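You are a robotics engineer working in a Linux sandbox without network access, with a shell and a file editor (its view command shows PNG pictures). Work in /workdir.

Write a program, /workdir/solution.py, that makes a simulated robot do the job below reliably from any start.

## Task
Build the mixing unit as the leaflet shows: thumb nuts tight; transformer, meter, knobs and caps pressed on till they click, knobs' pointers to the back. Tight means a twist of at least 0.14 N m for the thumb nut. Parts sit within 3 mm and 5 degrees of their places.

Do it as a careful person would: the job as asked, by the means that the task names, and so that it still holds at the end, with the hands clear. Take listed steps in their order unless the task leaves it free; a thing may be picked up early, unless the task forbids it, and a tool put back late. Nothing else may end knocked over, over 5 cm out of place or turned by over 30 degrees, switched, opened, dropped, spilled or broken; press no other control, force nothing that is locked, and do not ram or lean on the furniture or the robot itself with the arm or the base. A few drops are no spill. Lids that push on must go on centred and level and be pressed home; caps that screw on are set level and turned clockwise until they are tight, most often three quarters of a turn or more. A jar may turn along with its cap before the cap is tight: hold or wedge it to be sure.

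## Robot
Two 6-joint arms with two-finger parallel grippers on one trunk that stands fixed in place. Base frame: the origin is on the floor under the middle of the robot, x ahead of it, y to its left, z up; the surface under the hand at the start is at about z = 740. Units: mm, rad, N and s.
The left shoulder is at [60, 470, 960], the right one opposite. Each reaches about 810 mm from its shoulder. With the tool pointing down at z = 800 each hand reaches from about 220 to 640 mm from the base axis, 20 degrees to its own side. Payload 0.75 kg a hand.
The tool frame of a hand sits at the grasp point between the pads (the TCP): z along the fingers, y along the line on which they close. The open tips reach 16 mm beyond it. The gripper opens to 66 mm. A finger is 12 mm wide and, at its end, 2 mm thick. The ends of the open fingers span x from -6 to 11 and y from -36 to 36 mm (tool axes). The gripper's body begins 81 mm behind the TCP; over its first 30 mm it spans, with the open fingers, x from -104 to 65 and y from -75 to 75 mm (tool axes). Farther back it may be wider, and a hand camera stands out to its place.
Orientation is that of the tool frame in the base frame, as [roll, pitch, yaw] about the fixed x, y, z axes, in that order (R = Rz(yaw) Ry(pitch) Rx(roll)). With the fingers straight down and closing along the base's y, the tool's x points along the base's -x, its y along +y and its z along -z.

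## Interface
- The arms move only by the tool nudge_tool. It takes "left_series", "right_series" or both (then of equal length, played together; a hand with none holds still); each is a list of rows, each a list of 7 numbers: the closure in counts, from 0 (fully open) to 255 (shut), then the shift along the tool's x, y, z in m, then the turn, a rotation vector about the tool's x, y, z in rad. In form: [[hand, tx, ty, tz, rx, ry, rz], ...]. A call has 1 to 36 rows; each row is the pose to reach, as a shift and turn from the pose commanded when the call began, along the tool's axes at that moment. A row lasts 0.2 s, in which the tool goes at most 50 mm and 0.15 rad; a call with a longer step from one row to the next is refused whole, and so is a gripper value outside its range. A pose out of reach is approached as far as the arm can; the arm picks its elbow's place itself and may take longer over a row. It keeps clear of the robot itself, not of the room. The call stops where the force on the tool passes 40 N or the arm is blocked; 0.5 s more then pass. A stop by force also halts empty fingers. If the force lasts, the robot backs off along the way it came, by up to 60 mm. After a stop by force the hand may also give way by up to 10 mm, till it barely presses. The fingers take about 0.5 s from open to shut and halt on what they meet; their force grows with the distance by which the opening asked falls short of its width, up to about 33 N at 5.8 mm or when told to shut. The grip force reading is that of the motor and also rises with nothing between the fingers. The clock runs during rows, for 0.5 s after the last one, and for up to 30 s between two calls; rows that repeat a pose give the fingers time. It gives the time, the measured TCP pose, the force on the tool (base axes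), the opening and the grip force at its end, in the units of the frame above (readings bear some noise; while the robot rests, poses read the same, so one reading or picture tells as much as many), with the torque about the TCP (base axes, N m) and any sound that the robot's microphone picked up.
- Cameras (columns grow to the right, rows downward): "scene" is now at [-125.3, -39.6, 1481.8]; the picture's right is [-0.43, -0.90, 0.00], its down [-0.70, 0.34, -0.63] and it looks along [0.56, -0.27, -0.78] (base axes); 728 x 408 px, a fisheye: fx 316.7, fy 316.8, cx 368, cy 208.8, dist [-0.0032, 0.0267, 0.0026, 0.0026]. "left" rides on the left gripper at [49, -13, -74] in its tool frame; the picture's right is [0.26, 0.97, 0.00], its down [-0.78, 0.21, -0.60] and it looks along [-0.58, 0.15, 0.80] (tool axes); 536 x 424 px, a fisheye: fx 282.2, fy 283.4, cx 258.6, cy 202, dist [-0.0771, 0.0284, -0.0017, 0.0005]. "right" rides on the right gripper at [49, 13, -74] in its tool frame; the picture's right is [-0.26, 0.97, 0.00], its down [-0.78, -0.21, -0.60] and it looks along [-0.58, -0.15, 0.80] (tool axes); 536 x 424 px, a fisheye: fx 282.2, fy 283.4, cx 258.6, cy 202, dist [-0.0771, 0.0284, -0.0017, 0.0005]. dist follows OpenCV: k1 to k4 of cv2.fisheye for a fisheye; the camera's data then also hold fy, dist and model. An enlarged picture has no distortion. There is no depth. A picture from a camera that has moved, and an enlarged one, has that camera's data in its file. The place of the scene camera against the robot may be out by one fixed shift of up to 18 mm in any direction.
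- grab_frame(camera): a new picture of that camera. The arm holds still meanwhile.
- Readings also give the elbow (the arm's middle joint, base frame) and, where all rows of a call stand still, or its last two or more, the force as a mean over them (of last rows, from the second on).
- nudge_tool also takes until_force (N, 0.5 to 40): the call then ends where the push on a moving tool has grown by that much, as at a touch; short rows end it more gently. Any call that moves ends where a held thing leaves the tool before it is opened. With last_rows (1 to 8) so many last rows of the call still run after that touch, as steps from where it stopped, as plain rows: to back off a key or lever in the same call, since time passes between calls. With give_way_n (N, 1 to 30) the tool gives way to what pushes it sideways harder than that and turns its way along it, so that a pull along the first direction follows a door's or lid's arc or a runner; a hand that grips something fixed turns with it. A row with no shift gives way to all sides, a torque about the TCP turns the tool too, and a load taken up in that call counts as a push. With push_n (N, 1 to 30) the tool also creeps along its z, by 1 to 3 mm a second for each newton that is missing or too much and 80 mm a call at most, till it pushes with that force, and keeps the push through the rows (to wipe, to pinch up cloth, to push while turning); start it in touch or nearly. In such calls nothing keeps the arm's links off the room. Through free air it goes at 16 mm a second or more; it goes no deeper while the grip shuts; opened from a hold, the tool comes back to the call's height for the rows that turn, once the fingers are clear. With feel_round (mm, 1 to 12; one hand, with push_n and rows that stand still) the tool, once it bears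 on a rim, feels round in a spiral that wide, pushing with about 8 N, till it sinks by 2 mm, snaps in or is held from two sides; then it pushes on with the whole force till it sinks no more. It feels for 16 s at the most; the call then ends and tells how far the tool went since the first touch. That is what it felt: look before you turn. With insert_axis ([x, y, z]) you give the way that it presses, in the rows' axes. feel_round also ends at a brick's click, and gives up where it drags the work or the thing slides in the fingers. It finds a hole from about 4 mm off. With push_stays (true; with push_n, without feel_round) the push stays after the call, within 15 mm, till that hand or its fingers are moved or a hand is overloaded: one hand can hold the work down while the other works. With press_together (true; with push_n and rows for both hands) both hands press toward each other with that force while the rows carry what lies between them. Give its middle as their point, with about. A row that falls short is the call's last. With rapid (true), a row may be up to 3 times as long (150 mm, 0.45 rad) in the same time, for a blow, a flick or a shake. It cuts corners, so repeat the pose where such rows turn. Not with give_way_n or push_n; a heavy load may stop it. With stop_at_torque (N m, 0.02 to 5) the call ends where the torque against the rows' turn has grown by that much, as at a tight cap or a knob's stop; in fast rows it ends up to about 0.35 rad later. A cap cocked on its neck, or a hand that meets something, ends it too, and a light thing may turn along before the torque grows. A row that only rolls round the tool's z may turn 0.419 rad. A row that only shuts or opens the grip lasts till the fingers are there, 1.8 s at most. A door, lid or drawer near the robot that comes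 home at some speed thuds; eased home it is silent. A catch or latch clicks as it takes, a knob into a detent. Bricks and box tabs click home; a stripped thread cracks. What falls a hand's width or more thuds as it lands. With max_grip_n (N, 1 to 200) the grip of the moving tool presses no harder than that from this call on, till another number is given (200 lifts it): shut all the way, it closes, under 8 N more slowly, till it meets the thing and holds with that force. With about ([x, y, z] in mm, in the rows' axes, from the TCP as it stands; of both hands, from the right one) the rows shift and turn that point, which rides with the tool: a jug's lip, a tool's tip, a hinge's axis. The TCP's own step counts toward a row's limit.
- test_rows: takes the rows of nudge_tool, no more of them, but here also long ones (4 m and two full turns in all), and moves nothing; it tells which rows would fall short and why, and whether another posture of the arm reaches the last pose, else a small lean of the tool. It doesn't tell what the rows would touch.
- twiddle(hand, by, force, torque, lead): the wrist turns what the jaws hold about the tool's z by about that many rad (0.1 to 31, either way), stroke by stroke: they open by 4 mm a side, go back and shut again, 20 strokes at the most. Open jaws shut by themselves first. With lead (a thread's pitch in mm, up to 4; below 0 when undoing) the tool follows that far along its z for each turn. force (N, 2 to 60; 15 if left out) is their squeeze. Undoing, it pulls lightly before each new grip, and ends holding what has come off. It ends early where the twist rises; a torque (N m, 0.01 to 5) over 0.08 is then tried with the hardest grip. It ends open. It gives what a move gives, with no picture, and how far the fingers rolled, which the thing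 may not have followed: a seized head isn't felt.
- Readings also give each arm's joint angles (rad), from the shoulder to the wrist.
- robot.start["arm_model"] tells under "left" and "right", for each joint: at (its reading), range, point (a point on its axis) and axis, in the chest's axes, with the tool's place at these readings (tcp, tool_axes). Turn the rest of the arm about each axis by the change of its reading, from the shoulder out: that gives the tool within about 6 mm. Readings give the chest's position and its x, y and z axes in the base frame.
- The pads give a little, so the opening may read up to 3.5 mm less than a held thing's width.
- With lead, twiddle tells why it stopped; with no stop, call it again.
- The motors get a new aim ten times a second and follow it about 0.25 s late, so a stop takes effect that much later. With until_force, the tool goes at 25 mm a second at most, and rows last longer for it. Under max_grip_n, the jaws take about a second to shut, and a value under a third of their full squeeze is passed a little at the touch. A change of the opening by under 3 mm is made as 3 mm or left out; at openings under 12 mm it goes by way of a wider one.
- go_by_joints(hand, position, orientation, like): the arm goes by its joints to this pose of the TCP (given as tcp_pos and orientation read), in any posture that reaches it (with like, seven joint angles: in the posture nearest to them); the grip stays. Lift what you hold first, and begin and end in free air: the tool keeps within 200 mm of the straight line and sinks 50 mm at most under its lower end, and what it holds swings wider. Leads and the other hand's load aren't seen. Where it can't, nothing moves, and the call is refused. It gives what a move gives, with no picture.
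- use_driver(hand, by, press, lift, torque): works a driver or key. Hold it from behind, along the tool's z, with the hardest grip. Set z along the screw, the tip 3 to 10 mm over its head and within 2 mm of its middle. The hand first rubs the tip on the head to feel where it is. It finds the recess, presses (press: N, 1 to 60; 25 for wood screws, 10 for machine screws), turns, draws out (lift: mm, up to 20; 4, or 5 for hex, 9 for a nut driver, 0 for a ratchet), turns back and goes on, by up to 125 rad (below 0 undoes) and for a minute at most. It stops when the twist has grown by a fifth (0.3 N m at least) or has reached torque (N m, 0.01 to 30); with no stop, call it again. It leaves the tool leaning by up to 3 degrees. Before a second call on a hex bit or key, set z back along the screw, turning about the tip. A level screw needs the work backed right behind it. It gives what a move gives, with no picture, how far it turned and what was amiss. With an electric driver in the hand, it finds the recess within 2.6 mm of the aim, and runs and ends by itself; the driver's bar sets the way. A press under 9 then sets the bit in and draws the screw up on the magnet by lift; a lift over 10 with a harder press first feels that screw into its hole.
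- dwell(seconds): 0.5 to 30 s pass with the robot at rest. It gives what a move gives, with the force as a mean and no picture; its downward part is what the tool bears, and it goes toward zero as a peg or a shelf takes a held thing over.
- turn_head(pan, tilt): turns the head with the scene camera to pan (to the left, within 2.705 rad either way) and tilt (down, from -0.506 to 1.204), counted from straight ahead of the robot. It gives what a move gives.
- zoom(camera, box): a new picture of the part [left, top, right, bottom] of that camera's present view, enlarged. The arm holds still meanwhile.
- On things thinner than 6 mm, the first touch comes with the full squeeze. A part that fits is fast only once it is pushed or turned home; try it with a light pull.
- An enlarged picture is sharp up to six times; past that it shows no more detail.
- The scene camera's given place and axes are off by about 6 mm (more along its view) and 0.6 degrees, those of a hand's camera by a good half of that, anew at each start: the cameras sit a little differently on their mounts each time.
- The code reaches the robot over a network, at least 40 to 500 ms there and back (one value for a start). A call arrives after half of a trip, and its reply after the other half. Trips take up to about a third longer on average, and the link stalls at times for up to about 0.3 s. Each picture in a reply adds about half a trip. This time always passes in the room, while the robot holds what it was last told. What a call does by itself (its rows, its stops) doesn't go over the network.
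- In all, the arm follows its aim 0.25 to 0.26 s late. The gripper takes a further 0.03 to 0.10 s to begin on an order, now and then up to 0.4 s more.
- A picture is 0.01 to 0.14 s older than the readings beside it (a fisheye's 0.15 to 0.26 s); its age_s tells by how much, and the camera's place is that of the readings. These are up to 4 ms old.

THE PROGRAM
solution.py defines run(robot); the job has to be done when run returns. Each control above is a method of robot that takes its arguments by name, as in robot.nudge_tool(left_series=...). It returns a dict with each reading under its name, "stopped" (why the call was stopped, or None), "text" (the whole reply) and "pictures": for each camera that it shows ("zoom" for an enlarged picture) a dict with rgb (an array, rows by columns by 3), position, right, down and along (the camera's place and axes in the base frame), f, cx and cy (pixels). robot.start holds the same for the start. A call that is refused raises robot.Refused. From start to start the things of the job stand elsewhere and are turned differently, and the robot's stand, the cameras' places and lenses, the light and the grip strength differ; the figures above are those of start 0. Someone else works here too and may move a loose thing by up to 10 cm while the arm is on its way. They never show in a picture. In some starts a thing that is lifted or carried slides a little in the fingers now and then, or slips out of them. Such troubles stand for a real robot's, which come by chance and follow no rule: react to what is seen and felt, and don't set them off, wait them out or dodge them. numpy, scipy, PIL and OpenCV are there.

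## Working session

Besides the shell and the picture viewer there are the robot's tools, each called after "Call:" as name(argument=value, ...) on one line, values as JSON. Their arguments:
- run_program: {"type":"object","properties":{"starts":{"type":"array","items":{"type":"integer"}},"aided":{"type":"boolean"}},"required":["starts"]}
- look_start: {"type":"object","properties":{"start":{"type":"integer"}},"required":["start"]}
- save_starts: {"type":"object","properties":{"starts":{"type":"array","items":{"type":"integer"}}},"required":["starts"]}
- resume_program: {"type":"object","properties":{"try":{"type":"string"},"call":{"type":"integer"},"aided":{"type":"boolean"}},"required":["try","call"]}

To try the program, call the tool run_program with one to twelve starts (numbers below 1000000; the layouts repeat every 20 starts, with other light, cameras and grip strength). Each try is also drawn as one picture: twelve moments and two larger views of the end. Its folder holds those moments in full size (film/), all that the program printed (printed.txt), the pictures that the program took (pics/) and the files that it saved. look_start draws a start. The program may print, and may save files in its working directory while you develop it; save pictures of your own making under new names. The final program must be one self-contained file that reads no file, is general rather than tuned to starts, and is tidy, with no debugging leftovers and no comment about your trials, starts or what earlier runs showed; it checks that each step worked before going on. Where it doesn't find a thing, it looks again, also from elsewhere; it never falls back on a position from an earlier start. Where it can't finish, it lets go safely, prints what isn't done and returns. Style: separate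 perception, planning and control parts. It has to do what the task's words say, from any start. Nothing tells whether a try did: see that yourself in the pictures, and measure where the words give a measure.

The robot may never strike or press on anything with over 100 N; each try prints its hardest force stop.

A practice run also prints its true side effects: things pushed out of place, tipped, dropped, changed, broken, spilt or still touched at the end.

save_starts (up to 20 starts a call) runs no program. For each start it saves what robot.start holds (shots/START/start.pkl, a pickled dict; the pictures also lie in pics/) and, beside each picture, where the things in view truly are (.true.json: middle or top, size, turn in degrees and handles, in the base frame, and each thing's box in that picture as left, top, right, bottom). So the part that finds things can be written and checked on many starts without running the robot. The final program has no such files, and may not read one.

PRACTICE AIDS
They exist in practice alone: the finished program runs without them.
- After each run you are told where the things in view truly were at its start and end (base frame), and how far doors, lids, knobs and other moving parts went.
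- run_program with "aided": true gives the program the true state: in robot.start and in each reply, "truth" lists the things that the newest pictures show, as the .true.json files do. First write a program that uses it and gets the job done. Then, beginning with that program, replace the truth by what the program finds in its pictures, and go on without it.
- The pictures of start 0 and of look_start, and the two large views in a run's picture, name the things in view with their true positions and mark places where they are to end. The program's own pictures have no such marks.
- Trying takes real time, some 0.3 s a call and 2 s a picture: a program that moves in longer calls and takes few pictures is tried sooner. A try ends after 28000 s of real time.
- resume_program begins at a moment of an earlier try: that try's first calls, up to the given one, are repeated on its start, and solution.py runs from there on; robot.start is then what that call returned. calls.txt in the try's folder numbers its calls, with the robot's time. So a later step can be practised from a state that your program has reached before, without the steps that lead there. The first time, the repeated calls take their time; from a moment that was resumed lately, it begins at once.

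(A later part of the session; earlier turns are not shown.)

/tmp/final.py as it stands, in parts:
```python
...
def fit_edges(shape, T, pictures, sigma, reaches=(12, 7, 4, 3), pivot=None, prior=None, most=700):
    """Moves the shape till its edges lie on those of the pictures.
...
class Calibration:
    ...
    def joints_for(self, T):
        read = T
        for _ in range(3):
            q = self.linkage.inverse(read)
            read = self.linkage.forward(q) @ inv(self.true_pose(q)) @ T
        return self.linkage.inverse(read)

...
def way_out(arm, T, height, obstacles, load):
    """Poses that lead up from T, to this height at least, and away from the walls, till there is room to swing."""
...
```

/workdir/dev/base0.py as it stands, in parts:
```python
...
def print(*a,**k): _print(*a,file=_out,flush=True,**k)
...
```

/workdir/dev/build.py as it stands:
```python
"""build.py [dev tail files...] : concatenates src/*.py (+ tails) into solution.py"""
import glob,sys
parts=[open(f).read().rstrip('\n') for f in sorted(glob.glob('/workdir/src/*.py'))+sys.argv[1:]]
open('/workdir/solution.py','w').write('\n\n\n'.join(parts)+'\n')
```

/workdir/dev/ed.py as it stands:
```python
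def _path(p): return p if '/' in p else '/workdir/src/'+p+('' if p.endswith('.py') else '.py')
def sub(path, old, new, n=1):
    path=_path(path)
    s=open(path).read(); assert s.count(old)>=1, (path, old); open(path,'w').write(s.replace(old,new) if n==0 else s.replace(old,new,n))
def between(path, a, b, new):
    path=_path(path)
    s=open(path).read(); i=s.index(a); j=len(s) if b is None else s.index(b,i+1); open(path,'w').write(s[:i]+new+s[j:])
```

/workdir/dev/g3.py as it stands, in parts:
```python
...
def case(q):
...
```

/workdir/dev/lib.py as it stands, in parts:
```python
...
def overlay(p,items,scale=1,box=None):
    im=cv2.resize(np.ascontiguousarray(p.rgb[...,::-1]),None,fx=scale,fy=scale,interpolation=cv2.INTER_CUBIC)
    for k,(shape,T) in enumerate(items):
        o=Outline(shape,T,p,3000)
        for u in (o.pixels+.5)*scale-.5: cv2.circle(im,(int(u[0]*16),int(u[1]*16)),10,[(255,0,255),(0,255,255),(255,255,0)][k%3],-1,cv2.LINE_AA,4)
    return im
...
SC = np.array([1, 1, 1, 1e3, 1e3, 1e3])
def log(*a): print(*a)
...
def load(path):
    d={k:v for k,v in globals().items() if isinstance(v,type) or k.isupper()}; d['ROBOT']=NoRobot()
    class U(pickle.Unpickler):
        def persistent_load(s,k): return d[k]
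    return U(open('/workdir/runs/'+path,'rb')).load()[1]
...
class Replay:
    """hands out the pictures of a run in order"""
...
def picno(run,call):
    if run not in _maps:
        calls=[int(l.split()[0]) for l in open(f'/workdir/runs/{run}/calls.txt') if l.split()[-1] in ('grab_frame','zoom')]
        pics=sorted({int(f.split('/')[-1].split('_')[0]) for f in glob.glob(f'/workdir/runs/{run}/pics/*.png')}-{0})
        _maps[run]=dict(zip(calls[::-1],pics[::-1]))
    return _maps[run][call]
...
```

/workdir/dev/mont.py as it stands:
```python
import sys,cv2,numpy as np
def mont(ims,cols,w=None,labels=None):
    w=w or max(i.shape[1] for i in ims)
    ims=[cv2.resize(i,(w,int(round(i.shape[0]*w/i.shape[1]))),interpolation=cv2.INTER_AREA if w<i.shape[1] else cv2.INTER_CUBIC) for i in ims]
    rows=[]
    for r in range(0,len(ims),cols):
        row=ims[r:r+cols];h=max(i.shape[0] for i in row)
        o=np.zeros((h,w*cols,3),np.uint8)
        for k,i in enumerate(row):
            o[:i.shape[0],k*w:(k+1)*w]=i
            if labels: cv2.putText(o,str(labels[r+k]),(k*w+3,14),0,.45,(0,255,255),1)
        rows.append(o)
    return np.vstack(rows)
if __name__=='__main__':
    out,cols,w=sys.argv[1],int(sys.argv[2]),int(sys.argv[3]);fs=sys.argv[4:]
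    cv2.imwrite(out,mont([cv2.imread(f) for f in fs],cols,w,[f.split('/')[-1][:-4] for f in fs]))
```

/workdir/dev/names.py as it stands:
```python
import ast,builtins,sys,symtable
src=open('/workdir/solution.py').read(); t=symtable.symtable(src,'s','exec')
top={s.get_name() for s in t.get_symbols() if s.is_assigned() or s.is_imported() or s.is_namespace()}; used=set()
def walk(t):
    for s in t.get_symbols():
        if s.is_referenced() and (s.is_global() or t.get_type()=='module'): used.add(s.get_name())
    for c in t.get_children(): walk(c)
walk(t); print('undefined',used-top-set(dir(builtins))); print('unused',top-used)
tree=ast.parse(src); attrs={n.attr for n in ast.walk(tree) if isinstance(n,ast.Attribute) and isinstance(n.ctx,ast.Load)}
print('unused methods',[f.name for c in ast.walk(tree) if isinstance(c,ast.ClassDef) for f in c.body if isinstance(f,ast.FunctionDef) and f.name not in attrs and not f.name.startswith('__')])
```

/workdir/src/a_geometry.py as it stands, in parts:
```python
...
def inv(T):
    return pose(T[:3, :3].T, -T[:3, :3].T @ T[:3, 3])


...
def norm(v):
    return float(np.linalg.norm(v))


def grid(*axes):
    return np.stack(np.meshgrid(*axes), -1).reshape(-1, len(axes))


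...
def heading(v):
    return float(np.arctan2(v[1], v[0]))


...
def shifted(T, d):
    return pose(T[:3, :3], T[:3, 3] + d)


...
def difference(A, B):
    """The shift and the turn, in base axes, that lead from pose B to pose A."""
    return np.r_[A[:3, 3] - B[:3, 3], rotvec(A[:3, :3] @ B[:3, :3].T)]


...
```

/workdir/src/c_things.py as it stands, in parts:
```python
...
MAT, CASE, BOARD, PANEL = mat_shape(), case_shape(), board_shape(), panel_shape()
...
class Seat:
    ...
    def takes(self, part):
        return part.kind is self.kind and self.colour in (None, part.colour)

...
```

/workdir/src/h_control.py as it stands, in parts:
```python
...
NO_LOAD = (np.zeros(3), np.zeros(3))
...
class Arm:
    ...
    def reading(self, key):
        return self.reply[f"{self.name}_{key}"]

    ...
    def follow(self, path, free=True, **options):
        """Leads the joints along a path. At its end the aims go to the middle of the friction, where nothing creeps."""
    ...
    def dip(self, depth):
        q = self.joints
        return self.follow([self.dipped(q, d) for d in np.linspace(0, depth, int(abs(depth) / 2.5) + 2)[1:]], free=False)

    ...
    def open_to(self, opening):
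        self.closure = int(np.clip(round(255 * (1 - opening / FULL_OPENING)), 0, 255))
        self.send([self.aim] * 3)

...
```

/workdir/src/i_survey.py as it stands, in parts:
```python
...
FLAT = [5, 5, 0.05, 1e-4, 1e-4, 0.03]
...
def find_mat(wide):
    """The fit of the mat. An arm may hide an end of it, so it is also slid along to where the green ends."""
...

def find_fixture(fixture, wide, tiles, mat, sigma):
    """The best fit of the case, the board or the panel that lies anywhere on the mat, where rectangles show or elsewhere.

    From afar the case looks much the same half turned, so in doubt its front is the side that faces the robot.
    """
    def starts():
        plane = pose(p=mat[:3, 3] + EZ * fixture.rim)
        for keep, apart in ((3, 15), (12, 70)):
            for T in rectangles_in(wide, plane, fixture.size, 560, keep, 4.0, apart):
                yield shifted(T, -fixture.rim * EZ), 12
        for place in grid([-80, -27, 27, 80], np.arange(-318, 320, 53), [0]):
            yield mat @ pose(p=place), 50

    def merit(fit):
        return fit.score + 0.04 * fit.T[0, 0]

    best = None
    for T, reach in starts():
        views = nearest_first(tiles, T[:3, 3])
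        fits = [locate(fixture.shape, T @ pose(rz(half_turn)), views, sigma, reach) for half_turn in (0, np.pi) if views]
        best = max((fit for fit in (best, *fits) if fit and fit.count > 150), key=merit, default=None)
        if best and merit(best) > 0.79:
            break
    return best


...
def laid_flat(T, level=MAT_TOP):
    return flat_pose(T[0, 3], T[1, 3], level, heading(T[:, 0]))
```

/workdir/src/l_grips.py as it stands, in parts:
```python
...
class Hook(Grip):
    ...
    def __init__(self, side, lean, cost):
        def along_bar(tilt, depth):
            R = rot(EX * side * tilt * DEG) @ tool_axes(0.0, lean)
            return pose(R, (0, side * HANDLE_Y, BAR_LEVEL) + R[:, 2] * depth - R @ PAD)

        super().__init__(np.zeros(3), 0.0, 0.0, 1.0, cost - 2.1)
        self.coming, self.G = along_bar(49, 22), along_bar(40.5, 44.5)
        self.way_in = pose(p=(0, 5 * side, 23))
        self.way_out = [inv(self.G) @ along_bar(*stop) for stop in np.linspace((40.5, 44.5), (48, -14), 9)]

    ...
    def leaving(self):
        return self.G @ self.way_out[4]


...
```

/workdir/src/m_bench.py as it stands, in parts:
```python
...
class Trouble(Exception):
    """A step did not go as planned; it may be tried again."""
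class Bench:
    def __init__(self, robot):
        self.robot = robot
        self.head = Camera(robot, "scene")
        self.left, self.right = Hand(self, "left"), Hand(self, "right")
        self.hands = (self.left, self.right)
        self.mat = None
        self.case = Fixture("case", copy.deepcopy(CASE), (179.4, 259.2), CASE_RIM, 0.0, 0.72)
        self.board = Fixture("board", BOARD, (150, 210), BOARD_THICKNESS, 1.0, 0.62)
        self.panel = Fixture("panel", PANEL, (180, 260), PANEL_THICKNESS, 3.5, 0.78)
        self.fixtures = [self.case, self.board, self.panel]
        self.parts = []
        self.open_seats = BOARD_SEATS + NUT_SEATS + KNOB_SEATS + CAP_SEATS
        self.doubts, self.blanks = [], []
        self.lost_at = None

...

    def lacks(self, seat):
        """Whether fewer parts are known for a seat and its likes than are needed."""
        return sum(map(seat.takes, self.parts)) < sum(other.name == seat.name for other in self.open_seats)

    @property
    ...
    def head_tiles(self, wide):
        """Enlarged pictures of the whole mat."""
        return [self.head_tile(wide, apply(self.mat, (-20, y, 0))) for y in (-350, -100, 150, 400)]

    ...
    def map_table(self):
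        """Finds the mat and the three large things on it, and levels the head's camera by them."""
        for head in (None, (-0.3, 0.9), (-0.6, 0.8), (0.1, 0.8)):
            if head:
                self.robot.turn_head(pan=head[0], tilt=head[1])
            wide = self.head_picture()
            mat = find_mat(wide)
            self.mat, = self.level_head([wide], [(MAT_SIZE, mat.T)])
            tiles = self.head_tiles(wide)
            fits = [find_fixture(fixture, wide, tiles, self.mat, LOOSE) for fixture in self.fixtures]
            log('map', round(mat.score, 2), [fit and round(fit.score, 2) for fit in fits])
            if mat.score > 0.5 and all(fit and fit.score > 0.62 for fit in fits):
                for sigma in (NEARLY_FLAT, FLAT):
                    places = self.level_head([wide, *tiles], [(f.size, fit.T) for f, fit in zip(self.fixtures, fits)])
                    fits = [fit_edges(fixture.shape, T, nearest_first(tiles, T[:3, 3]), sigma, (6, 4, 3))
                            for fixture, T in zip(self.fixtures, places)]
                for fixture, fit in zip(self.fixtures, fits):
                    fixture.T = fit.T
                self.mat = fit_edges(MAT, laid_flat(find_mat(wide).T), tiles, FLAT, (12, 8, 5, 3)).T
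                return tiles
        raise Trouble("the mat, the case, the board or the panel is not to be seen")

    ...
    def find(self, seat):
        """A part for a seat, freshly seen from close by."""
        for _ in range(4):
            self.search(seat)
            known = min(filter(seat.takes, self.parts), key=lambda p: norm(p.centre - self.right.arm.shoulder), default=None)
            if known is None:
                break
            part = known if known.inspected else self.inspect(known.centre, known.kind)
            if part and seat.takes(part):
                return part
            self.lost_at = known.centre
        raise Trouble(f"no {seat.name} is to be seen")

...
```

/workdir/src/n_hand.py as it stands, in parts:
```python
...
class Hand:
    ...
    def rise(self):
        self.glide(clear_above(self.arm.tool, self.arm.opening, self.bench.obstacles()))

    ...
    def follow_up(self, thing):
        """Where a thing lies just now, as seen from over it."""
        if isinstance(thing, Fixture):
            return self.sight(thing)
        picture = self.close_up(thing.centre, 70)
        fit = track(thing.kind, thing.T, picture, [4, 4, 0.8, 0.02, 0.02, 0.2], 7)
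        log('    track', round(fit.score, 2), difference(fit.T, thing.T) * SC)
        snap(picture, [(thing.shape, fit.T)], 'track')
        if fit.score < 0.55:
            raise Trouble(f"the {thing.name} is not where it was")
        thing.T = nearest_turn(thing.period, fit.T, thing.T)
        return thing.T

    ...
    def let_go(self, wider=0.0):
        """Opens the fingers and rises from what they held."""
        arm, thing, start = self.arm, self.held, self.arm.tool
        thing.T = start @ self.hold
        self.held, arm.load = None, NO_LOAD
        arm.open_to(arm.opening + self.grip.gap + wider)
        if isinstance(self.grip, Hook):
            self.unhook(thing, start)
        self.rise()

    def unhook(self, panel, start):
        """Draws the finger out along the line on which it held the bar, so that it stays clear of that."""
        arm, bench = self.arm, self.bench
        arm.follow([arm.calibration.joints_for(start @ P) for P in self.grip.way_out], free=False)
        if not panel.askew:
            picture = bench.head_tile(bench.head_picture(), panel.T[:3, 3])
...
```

```bash
cd /workdir && head -30 runs/055_start213/out.txt | cut -c1-220; echo; head -12 runs/042_start213/out.txt | cut -c1-220; grep -a ">>" runs/055_start213/out.txt | grep -a -v "sound\|heard" | head -5 | cut -c1-250; python3 - <<'E'
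exec(open('/workdir/dev/lib.py').read())
for r in ('042_start213','055_start213'):
    b=load(r+'/s0.ck').bench
    print(r,b.mat[:3,3],[f.T[:3,3] for f in b.fixtures])
E
```

```text
[11 21s] map 0.89 [0.8, 0.87, 0.97]
[11 135s] parts [('yellow fader cap', [310.0, -453.0, 756.0], 1), ('blue gain knob', [408.0, -440.0, 756.0], 0), ('yellow gain knob', [288.0, -576.0, 757.0], 0), ('red fader cap', [397.0, -478.0, 756.0], 1), ('green fade
[11 135s] STEP 0 calibration of the left hand
[25 162s] mount 0.9033636332898766 [-0.2  -3.98 -1.14  2.42  1.27  2.83]
[72 248s]    refound case 0.81 [-0.03  0.03  0.02  0.   -0.02 -0.52]
[72 249s]    refound board 0.86 [ 0.22  0.01 -0.   -0.01  0.    0.21]
[72 249s]    refound panel 0.94 [ 0.11 -0.08 -0.01 -0.    0.    0.39]
[72 256s] parts [('yellow fader cap', [310.0, -453.0, 756.0], 1), ('blue gain knob', [408.0, -440.0, 756.0], 0), ('yellow gain knob', [288.0, -576.0, 757.0], 0), ('red fader cap', [397.0, -478.0, 756.0], 1), ('green fade
[72 259s] misfits [ 0.97  0.65  0.78 36.19  2.29  1.45  0.94  1.96  1.12  1.19] hand [ 0.78 -0.25 -0.91 -2.06 -7.26 10.3 ]
[72 263s] misfits [1.25 0.99 0.5  0.49 2.25 1.44 0.9  2.03 1.16 1.19] hand [ 0.92 -0.34 -1.93 -3.05 -6.94 11.28]
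[72 267s] misfits [1.27 0.89 0.54 0.49 2.44 1.46 0.9  1.91 1.12 1.14] hand [ 0.94 -0.33 -1.89 -3.06 -7.04 11.33]
[72 267s] CHECKPOINT s0 call 72
[72 267s] STEP 1 calibration of the right hand
[83 283s] mount 0.8860451910123547 [-3.97 -3.59  4.36 -5.8   5.7  -6.09]
[128 337s]    refound case 0.81 [-0.   -0.    0.02  0.03 -0.02 -0.06]
[128 337s]    refound board 0.86 [ 0.01 -0.   -0.01  0.02  0.02 -0.07]
[128 337s]    refound panel 0.94 [ 0.   -0.   -0.    0.05 -0.05  0.  ]
[128 344s] parts [('yellow fader cap', [310.0, -453.0, 756.0], 1), ('blue gain knob', [408.0, -440.0, 756.0], 0), ('yellow gain knob', [288.0, -576.0, 757.0], 0), ('red fader cap', [397.0, -478.0, 756.0], 1), ('green fad
[128 347s] misfits [ 1.65  0.67  1.75  0.67  0.57  0.89  0.79  7.78 10.75  1.64] hand [  1.39   0.58  -2.9    3.68  -4.83 -20.18]
[128 348s] misfits [1.74 0.3  1.28 1.01 0.74 0.89 0.3  1.12 2.3  1.8 ] hand [  1.41   0.24  -2.49   2.67  -5.95 -20.2 ]
[128 349s] misfits [1.76 0.31 1.26 1.01 0.73 0.9  0.3  1.12 2.26 1.78] hand [  1.41   0.23  -2.48   2.63  -5.95 -20.2 ]
[128 349s] CHECKPOINT s1 call 128
[128 349s] STEP 2 board
[128 349s] case needs 24 [-1. -0. -0.]
[132 357s]     sight case [0.77] 996 [-0.2   0.25  0.09  0.63  5.84  0.59]
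[134 359s]    shove [0. 0. 0.] 36 [ 2.11 -0.77  0.09  1.17 -5.36 -3.46] [-0.3, 1.1, -1.0]
[135 360s]    shove [-0.46  0.17 -0.02] 26 [  5.95  -1.44   1.4    7.39 -16.76  -4.47] [5.7, 0.0, -1.1]
[136 362s]    shove [-1.77  0.49 -0.33] 26 [  5.68  -2.87   0.88   9.52 -12.8   -4.88] [7.6, 0.6, -1.1]
[137 364s]    shove [-3.02  1.12 -0.52] 26 [ 4.9  -2.88  1.17  7.92 -7.77 -8.6 ] [8.9, 0.0, -1.5]
[138 365s]    shove [-4.1   1.75 -0.78] 24 [  5.53  -0.91   3.35  17.46 -11.42  -8.58] [7.8, -0.3, -0.1]

[11 17s] map [0.8, 0.87, 0.95]
[11 22s] map [0.8, 0.87, 0.95]
[11 26s] mat 0.7588669147704986
[11 153s] parts [('yellow fader cap', [311.0, -453.0, 756.0], 1), ('blue gain knob', [409.0, -441.0, 756.0], 0), ('yellow gain knob', [289.0, -576.0, 757.0], 1), ('red fader cap', [398.0, -478.0, 756.0], 1), ('green gain
[11 153s] STEP 0 the left hand's calibration
[25 173s] mount 0.9052481904283385 [-0.2  -3.99 -1.15  2.39  1.27  2.74]
[72 226s]    refound case 0.8 [-0.13 -0.03  0.02  0.01 -0.05 -0.1 ]
[72 265s]    refound board 0.86 [-10.93 -28.19  -0.01   0.03   0.01  -3.73]
[72 266s]    refound panel 0.94 [-0.2   0.02  0.02  0.02 -0.09 -0.08]
[72 287s] parts [('yellow fader cap', [311.0, -453.0, 756.0], 1), ('blue gain knob', [409.0, -441.0, 756.0], 0), ('yellow gain knob', [289.0, -576.0, 757.0], 1), ('red fader cap', [398.0, -478.0, 756.0], 1), ('green gain
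[72 287s] TROUBLE something was moved during the calibration
[77 301s]    refound case 0.8 [ 0.01 -0.01  0.02  0.01 -0.05 -0.03]
[333 720s]    >> nudge_tool stopped in row 1 (right hand): the force on the tool passed its limit at 40 N (the readings are from after the stop); the commanded pose is now the measured one
042_start213 [ 457.75 -236.94  748.04] [array([ 468.88, -237.53,  748.  ]), array([524.28,  39.  , 748.  ]), array([ 527.81, -537.68,  748.  ])]
055_start213 [ 469.88 -229.41  748.  ] [array([ 468.34, -237.19,  748.  ]), array([534.69,  67.51, 748.  ]), array([ 527.25, -537.29,  748.  ])]
```

```bash
cd /workdir && grep -a -v "parts \[" runs/055_start213/out.txt | awk '/STEP 5/{f=1} /STEP 6/{f=0} f' | cut -c1-190; cat > dev/r32.py <<'E'
exec(open('/workdir/dev/lib.py').read())
run=sys.argv[1]
b=load(f'{run}/s0.ck').bench
b.head.robot=Replay(run,picno(run,7))
wide=b.head.wide(); tiles=b.head_tiles(wide)
m=find_mat(wide); print(m.T[:3,3],m.score, heading(m.T[:,0]))
f=fit_edges(MAT, laid_flat(m.T), tiles, FLAT, (12, 8, 5, 3)); print(f.T[:3,3],f.score)
for dx in (-12,-6,0,6,12):
    f=fit_edges(MAT, shifted(laid_flat(m.T),(dx,0,0)), tiles, FLAT, (12, 8, 5, 3)); print(dx,f.T[:3,3],f.score)
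cv2.imwrite('/tmp/r92.png',overlay(wide,[(MAT,m.T)],3)[600:1224,700:2000])
E
head -14 runs/055_start213/calls.txt; python3 dev/r32.py 055_start213
```

```text
[294 646s] STEP 5 panel
[294 646s] case needs 0 [-1. -0. -0.]
[294 646s] grip 0.14453992348810019 40.500000000134186
[298 651s]     sight panel [0.94] 89 [ 0.08  0.63 -0.4  -6.87  2.55  1.2 ]
[300 654s]       settle [-1.07 -1.22  0.16 -0.04  0.02 -0.13] [-3.3  0.   0.   2.2  0.   0. ]
[301 655s]       settle [ 0.07  0.36  0.3  -0.07  0.05 -0.01] [0. 0. 0. 0. 0. 0.]
[301 655s]     at grip [-0.07 -0.36 -0.51  5.76 -4.07  0.27]
[302 657s]     threaded [-1.01  0.64  0.15 -2.93 -0.18 -1.69] [0.9, -0.2, -0.5]
[307 669s]     hold 0.87 [-0.26 -2.11  0.05 -6.54 -3.54 10.76] 0.0 25.0
[307 669s]       hook 40.9 [4.02 7.41 3.78] [  4.14  -2.39 -27.41]
[311 676s]     hold 0.9 [ 0.22  0.05  0.04  1.64  1.6  -0.01] 0.0 24.7
[311 676s]       hook 40.8 [4.22 7.49 3.83] [  4.28  -2.26 -27.38]
[315 685s]     hold 0.96 [-0.2  -0.04  0.15  0.72  0.52 -0.84] 0.0 24.7
[315 685s]       hook 40.7 [4.01 7.45 3.98] [  4.06  -2.28 -27.23]
[315 686s]     sight case [0.86] 1020 [-1.1  -0.02 -0.    0.01 -0.01  0.17]
[319 693s]     hold 0.96 [ 0.78  0.05 -0.17 -1.94  0.38  0.38] 0.0 25.2
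[319 693s]       hook 40.8 [4.78 7.47 3.8 ] [  4.81  -2.32 -27.39]
[319 694s]     sight case [0.88] 790 [-0.22  0.05  0.01  0.01 -0.   -0.12]
[320 696s]       settle [ 0.99 -0.38  0.26 -0.12 -0.31 -0.2 ] [ 0.   -1.54  0.   -3.88  0.    6.47]
[321 697s]       settle [-0.28  0.05 -0.31 -0.08  0.24  0.34] [ 0.    2.04  0.    0.    0.   -3.2 ]
[322 699s]       settle [-0.06 -0.2   0.71 -0.   -0.1   0.23] [ 0.   -4.19  0.   -1.75  0.    0.  ]
[323 701s]       settle [-0.18 -0.22  0.33  0.01 -0.04  0.35] [ 0.   -2.1   0.   -1.99  0.   -2.6 ]
[324 704s]       withheld -1.52 [0.54 0.23]
[328 709s]     hold 0.94 [-0.5  -0.13  0.5   1.11 -0.96 -0.96] 0.0 24.8
[328 710s]       hook 40.8 [4.31 7.36 4.31] [  4.36  -2.4  -26.89]
[328 710s]    dip (0, 0) [-0.1  -0.52  8.52 -5.37  6.42 -2.2 ] [-1.0, -0.8, -3.9]
[332 718s]     hold 0.95 [-0.41  0.21  0.08 -1.46 -2.58  0.35] 0.0 25.0
[332 718s]       hook 40.9 [3.93 7.55 4.39] [  4.06  -2.25 -26.81]
[332 718s]    sunk [ 1.24  0.38  0.61 -1.53  4.26 -2.4 ] [-0.2, -0.1, -4.1]
[333 720s]    >> nudge_tool stopped in row 1 (right hand): the force on the tool passed its limit at 40 N (the readings are from after the stop); the commanded pose is now the measured one
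[337 725s]     left 0.96 [ 0.44  0.86 -1.26  3.11 -5.97  5.55] [-0.1, 0.9, -0.3]
[338 726s] CHECKPOINT s5 call 338
1 1.3 s nudge_tool
2 2.2 s go_by_joints
3 7.1 s nudge_tool
4 8.6 s nudge_tool
5 9.6 s go_by_joints
6 12.3 s nudge_tool
7 12.5 s grab_frame
8 14.1 s zoom
9 14.4 s zoom
10 14.8 s zoom
11 15.1 s zoom
12 46.2 s go_by_joints
13 49.9 s nudge_tool
14 51.4 s nudge_tool
[ 453.5  -237.65  755.3 ] 0.8559592852626917 -0.00335950753483273
[ 453.85 -236.14  748.02] 0.4731640426242774
-12 [ 440.51 -236.52  748.  ] 0.40229474873700405
-6 [ 448.83 -236.71  748.  ] 0.38401965106851943
0 [ 453.85 -236.14  748.02] 0.4731640426242774
6 [ 457.03 -236.58  748.03] 0.7377908953366555
12 [ 457.02 -236.58  748.03] 0.7452514788501083
```

```bash
cd /workdir && cat src/h_control.py
```

```text
# =====================================================================================
# Control: moving one soft arm to true poses
# =====================================================================================

STIFFNESS = np.array([90.0, 330.0, 300.0, 25.0, 130.0, 10.0])
SCATTER = np.array([0.9, 1.5, 3.0, 1.5, 2.5, 1.7]) * 1e-3
NO_LOAD = (np.zeros(3), np.zeros(3))
ROW_SHIFT, ROW_TURN, MOST_ROWS = 48.0, 0.14, 36


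class Arm:
    """One arm with its hand. Its joints stop short of their aims, so each move allows for that lag."""

    def __init__(self, robot, name):
        self.robot, self.name = robot, name
        self.linkage = Linkage(name)
        self.calibration = Calibration(self.linkage)
        self.reply = robot.start
        self.read = self.aim = self._read_pose()
        self.aim_is_known = False
        self.closure = 0
        self.trim = np.zeros((2, 6))
        self.load = NO_LOAD
        self.clicks = 0
        self.failed_grips = []

    def reading(self, key):
        return self.reply[f"{self.name}_{key}"]

    def _read_pose(self):
        return pose(Rotation.from_euler("xyz", self.reading("orientation")).as_matrix(), self.reading("tcp_pos"))

    def _take(self, reply, aim):
        """Notes a reply; gives whether the call ran freely to its end."""
        self.reply = reply
        self.read = self._read_pose()
        self.aim = self.read if reply["stopped"] else aim
        self.aim_is_known &= not reply["stopped"]
        self.clicks += any(sound in reply["text"].lower() for sound in ("click", "snap"))
        return not reply["stopped"] and "leant on" not in reply["text"]

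    @property
    def joints(self):
        return self.linkage.inverse(self.read)

    @property
    def tool(self):
        return self.calibration.true_pose(self.joints)

    @property
    def shoulder(self):
        return self.linkage.shoulder + self.calibration.errors[:3]

    @property
    def opening(self):
        return self.reading("opening")

    def jacobian(self, q, point):
        origins, axes, read = self.linkage.frames(q)
        return twists(origins, axes, apply(read, point))

    def give(self, q, point, force):
        """How far each joint yields to a force in N on a point of the tool."""
        return force @ self.jacobian(q, point)[:3] / 1000 / STIFFNESS

    def lag(self, q, way):
        """Where each joint comes to rest against its aim when it moves this way (1, -1, or 0 for not at all)."""
        reach = norm(self.linkage.wrist_offset(self.linkage.forward(q))[:2])
        sag = np.array([0, 4.5 + 0.0335 * reach, 5, 0, 1, 0]) * 1e-3 + self.give(q, *self.load)
        friction = np.array([2.3, 4.5 + 0.018 * reach, 6, 2.8, 4, 2.5]) * 1e-3
        return sag - way * friction + ((1 + way) * self.trim[0] + (1 - way) * self.trim[1]) / 2

    def send(self, aims, **options):
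        """Runs rows to these commanded poses, with more rows where a step is too long."""
        path = [self.aim]
        for T in aims:
            shift, turn = gap(T, path[-1])
            n = int(max(shift / ROW_SHIFT, turn / ROW_TURN) / (3 if options.get("rapid") else 1)) + 1
            path += [blend(path[-1], T, k / n) for k in range(1, n + 1)]
        for first in range(1, len(path), MOST_ROWS):
            chunk = path[first:first + MOST_ROWS]
            rows = [[int(self.closure), *(D[:3, 3] / 1000).tolist(), *rotvec(D).tolist()]
                    for D in inv(self.aim) @ np.array(chunk)]
            if not self._take(self.robot.nudge_tool(**{f"{self.name}_series": rows}, **options), chunk[-1]):
                return False
        return True

    def set_aim_anew(self):
        """Rows count from the aim, which drifts, and is unknown after a stop. A move by the joints to where they are sets it."""
        q = self.joints
        aim = self.linkage.forward(q - self.lag(q, 0))
        with suppress(self.robot.Refused):
            reply = self.robot.go_by_joints(hand=self.name, position=aim[:3, 3].tolist(), like=np.insert(q, 2, 0).tolist(),
                                            orientation=Rotation.from_matrix(aim[:3, :3]).as_euler("xyz").tolist())
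            self.aim_is_known = True
            self._take(reply, aim)

    def swing(self, stops):
        """Goes through free air, by the joints' straight way from one stop to the next; gives whether it got there."""
        path, self.aim_is_known = [self.joints], False
        for q in stops:
            poses = [self.linkage.forward(between) for between in np.linspace(path[-1], q, 9)]
            shift, turn = np.sum([gap(a, b) for a, b in zip(poses, poses[1:])], 0)
            rows = max(shift / 55, turn / 0.22) + min(max(shift / 10, turn / 0.05), 3)
            path += list(path[-1] + np.outer(1 - np.cos(np.linspace(0, np.pi, int(rows) + 2)[1:]), q - path[-1]) / 2)
        return self.follow(path[1:], free=False, rapid=True) and gap(self.read, poses[-1])[0] < 20

    def follow(self, path, free=True, **options):
        """Leads the joints along a path. At its end the aims go to the middle of the friction, where nothing creeps."""
        if not self.aim_is_known:
            self.set_aim_anew()
        stops = np.array([self.joints, *path])
        ways = np.sign(np.diff(stops, axis=0)) * (np.ptp(stops, axis=0) > 3e-4)
        aims = [q - self.lag(q, way) for q, way in zip([*stops, stops[-1]], [ways[0], *ways, 0])]
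        done = self.send([self.linkage.forward(q) for q in aims], **options)
        if done and free and self.aim_is_known:
            miss = np.clip(self.joints - stops[-1], -0.01, 0.01)
            self.trim += 0.3 * miss * np.array([ways[-1] >= 0, ways[-1] <= 0])
        return done

    def glide(self, T, stride=12.0, **how):
        """Goes straight to a true pose, and slows down towards it."""
        start = self.tool
        shift, turn = gap(T, start)
        shares = 1 - np.linspace(1, 0, int(max(shift, 200 * turn) / stride) + 3)[1:] ** 2
        return self.follow([self.calibration.joints_for(blend(start, T, share)) for share in shares], **how)

    def settle(self, T, point=PAD, lever=25.0, within=0.35, tries=16, for_dip=False):
        """Sets a point of the tool right, or right for a dip, with the few joints that do it best.

        A turn counts as much as it moves something lever mm from the point. Each try comes out a little by chance.
        """
        for tried in range(tries):
            q = self.joints
            J = self.jacobian(q, point)
            weights = np.diag([1, 1, 0.35 if for_dip else 0.6, lever / 2, lever / 2, lever])
            weights[:2, 2] = -J[:2, 1] / J[2, 1] * for_dip
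            wanted = weights @ difference(T @ pose(p=point), self.tool @ pose(p=point))
            choices = []
            for used in grid(*[(0, 1)] * 6):
                A = weights @ J * used
                step = np.linalg.solve(A.T @ A + 100 * np.eye(6), A.T @ wanted)
                choices.append((norm(A @ step - wanted) ** 2 + norm(A * SCATTER) ** 2 + 100 * step @ step, step))
            step = min(choices, key=lambda choice: choice[0])[1]
            log('      settle', wanted, step * 1e3)
            if norm(wanted) < within * (1 + tried / 8) or not step.any():
                break
            self.follow([q + 0.7 * step, q + step])

    def dipped(self, q, depth):
        """The joints after the shoulder alone has lowered the tool; no other move is as true to its line."""
        return q - np.eye(6)[1] * depth / self.jacobian(q, PAD)[2, 1]

    def before_dip(self, T, depth):
        return self.calibration.true_pose(self.dipped(self.calibration.joints_for(T), -depth))

    def dip(self, depth):
        q = self.joints
        return self.follow([self.dipped(q, d) for d in np.linspace(0, depth, int(abs(depth) / 2.5) + 2)[1:]], free=False)

    def sink(self, depth):
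        """Goes straight down from where it is, as far as it can."""
        return self.glide(shifted(self.tool, -depth * EZ), 4.0, free=False)

    def work_down(self, shift, radii):
        """Makes a shift with a small circling, which frees what catches on an edge."""
        T, shares = self.tool, np.linspace(0, 1, 22)[1:]
        circling = [rz(4 * np.pi * s) @ EX * (*radii, 0) * min(1, 5 * (1 - s)) for s in shares]
        path = [shifted(T, round_about + shift * min(1, 1.5 * s)) for s, round_about in zip(shares, circling)]
        return self.follow([self.calibration.joints_for(P) for P in path], free=False)

    def press(self, T, force):
        """Goes down to a true pose just below, bears on with about so many N, and eases off."""
        q = self.calibration.joints_for(T)
        give = self.give(q, PAD, -force * EZ)
        way = np.tanh((q - self.calibration.joints_for(shifted(T, EZ * 5))) / 0.002)
        aims = [q - self.lag(q, way) + share * give for share in (0, 0.25, 0.5, 0.75, 1, 1, 1, 0.5)]
        return self.send([self.linkage.forward(aim) for aim in [*aims, q - self.lag(q, 0)]])

    def spin(self, T, centre, angle, shift=np.zeros(3), pace=0.38):
        """Turns the hand from a true pose, clockwise about the upright through a point, and shifts it on the way."""
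        shares = np.linspace(0, 1, int(abs(angle) / pace) + 2)[1:]
        path = [self.calibration.joints_for(shifted(turned(T, rz(-angle * s), centre), shift * s)) for s in shares]
        return self.follow(path, free=False, rapid=True)

    def twist(self, T):
        """Turns the hand on to a true pose; gives the torque against that in N m."""
        self.follow([self.calibration.joints_for(T)] * 2, free=False)
        return self.reading("torque")[2]

    def rest(self):
        self._take(self.robot.dwell(seconds=0.5), self.aim)

    def open_to(self, opening):
        self.closure = int(np.clip(round(255 * (1 - opening / FULL_OPENING)), 0, 255))
        self.send([self.aim] * 3)

    def shut(self):
        self.open_to(0.0)
        return self.opening
```

```bash
cd /workdir && python3 - <<'E'
exec(open('/workdir/dev/ed.py').read())
sub('n_hand','''        self.held, arm.load = None, NO_LOAD
        arm.open_to(arm.opening + self.grip.gap + wider)
        if isinstance(self.grip, Hook):
            self.unhook(thing, start)
        self.rise()

    def unhook(self, panel, start):
        """Draws the finger out along the line on which it held the bar, so that it stays clear of that."""
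        arm, bench = self.arm, self.bench
        arm.follow([arm.calibration.joints_for(start @ P) for P in self.grip.way_out], free=False)
''','''        self.held, opening = None, arm.opening + self.grip.gap + wider
        if isinstance(self.grip, Hook):
            self.unhook(thing, opening)
        else:
            arm.load = NO_LOAD
            arm.open_to(opening)
        self.rise()

    def unhook(self, panel, opening):
        """Draws the finger out along the line on which it held the bar, so that it stays clear of that.

        As it opens, it goes down on the plate's edge, so the hand first rises a little.
        """
        arm, bench, start = self.arm, self.bench, self.arm.tool
        arm.dip(-3.0)
        arm.load = NO_LOAD
        arm.open_to(opening)
        log('    opened', difference(arm.tool, start) * SC, arm.reading('contact_force'))
        arm.follow([arm.calibration.joints_for(start @ P) for P in self.grip.way_out], free=False)
''')
sub('n_hand','''        arm, thing, start = self.arm, self.held, self.arm.tool
        thing.T = start @ self.hold
''','''        arm, thing = self.arm, self.held
        thing.T = arm.tool @ self.hold
''')
sub('l_grips','np.linspace((40.5, 44.5), (48, -14), 9)]','np.linspace((40.5, 44.5), (48, -14), 9)[1:]]')
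sub('l_grips','self.G @ self.way_out[4]','self.G @ self.way_out[3]')
sub('m_bench','''                self.mat = fit_edges(MAT, laid_flat(find_mat(wide).T), tiles, FLAT, (12, 8, 5, 3)).T
''','''                self.mat = refit_mat(laid_flat(find_mat(wide).T), tiles)
''')
sub('i_survey','''def find_fixture(''','''def refit_mat(T, tiles):
    """The pose of the mat by enlarged pictures, where its upper and lower edges may be taken for each other."""
    return max((fit_edges(MAT, shifted(T, d), tiles, FLAT, (8, 5, 3)) for d in grid(*[np.arange(-16, 17, 4)] * 2, [0])),
               key=lambda fit: fit.score).T


def find_fixture(''')
sub('m_bench','''        self.doubts, self.blanks = [], []
''','''        self.doubts, self.blanks, self.misses = [], [], []
''')
sub('m_bench','''    def lacks(self, seat):
        """Whether fewer parts are known for a seat and its likes than are needed."""
        return sum(map(seat.takes, self.parts)) < sum(other.name == seat.name for other in self.open_seats)
''','''    def misses_at(self, part):
        """How often a hand has come for a part at that place, and seen none."""
        return sum(norm(part.centre - miss) < 12 for miss in self.misses)

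    def lacks(self, seat):
        """Whether fewer parts are known for a seat and its likes than are needed."""
        known = sum(seat.takes(part) and self.misses_at(part) < 2 for part in self.parts)
        return known < sum(other.name == seat.name for other in self.open_seats)
''')
sub('m_bench','''            known = min(filter(seat.takes, self.parts), key=lambda p: norm(p.centre - self.right.arm.shoulder), default=None)
''','''            known = min(filter(seat.takes, self.parts), default=None,
                        key=lambda part: (self.misses_at(part), norm(part.centre - self.right.arm.shoulder)))
''')
sub('n_hand','''        if fit.score < 0.55:
            raise Trouble(f"the {thing.name} is not where it was")
''','''        if fit.score < 0.55:
            self.bench.misses.append(thing.centre)
            raise Trouble(f"the {thing.name} is not where it was")
''')
E
grep -n "GAIN_X" src/*.py; echo "Bench.misses=[]" >> dev/lib.py; cat > dev/r32.py <<'E'
exec(open('/workdir/dev/lib.py').read())
for run in sys.argv[1:]:
    b=load(f'{run}/s0.ck').bench
    b.head.robot=Replay(run,picno(run,7))
    wide=b.head.wide(); tiles=b.head_tiles(wide)
    m=find_mat(wide); t=time.time(); T=refit_mat(laid_flat(m.T),tiles)
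    print(run,round(time.time()-t,1),m.T[:3,3],T[:3,3],(inv(T)@b.case.T)[:2,3],flush=True)
E
(python3 dev/r32.py 055_start213 055_start222 055_start237 048_start262 048_start275 & python3 dev/r32.py 055_start245 055_start246 043_start220 042_start207 043_start232; wait)
```

```text
src/c_things.py:11:GAIN_X = 22.0
src/c_things.py:19:POTS = [(GAIN_X, y) for y in CHANNELS.values()] + [MASTER_AT]
055_start213 1.4 [ 453.5  -237.65  755.3 ] [ 457.04 -236.58  748.03] [11.31 -0.56]
055_start245 1.4 [ 502.78 -190.73  746.78] [ 499.85 -193.92  748.01] [11.3  -1.01]
055_start222 1.4 [ 514.7  -247.39  747.22] [ 512.03 -248.66  748.  ] [11.69 -1.15]
055_start246 1.4 [ 473.7  -339.32  740.01] [ 466.3  -342.64  748.02] [11.09 -0.86]
055_start237 1.5 [ 464.6  -335.25  745.9 ] [ 461.06 -336.95  747.97] [11.18 -0.94]
043_start220 1.5 [ 451.68 -348.22  744.93] [ 448.6  -348.48  748.09] [11.16 -2.96]
048_start262 1.5 [ 503.71 -247.86  747.31] [ 502.23 -248.76  748.01] [11.24 -1.58]
042_start207 1.5 [ 462.61 -280.84  749.23] [ 461.23 -282.08  747.97] [12.03  1.17]
048_start275 1.5 [ 462.2  -148.71  748.03] [ 460.82 -150.95  748.  ] [11.22 -0.3 ]
043_start232 1.5 [ 459.68 -341.56  745.37] [ 456.22 -341.32  748.06] [11.47 -2.75]
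```

```bash
cd /workdir && python3 dev/names.py; python3 dev/build.py dev/tail.py dev/e19.py
```

```text
undefined set()
unused {'sys', 'traceback', 'resumed', 'truth', 'plain', 'dump', 'io', 'run', 'GAIN_X'}
unused methods ['persistent_id', 'persistent_load']
```

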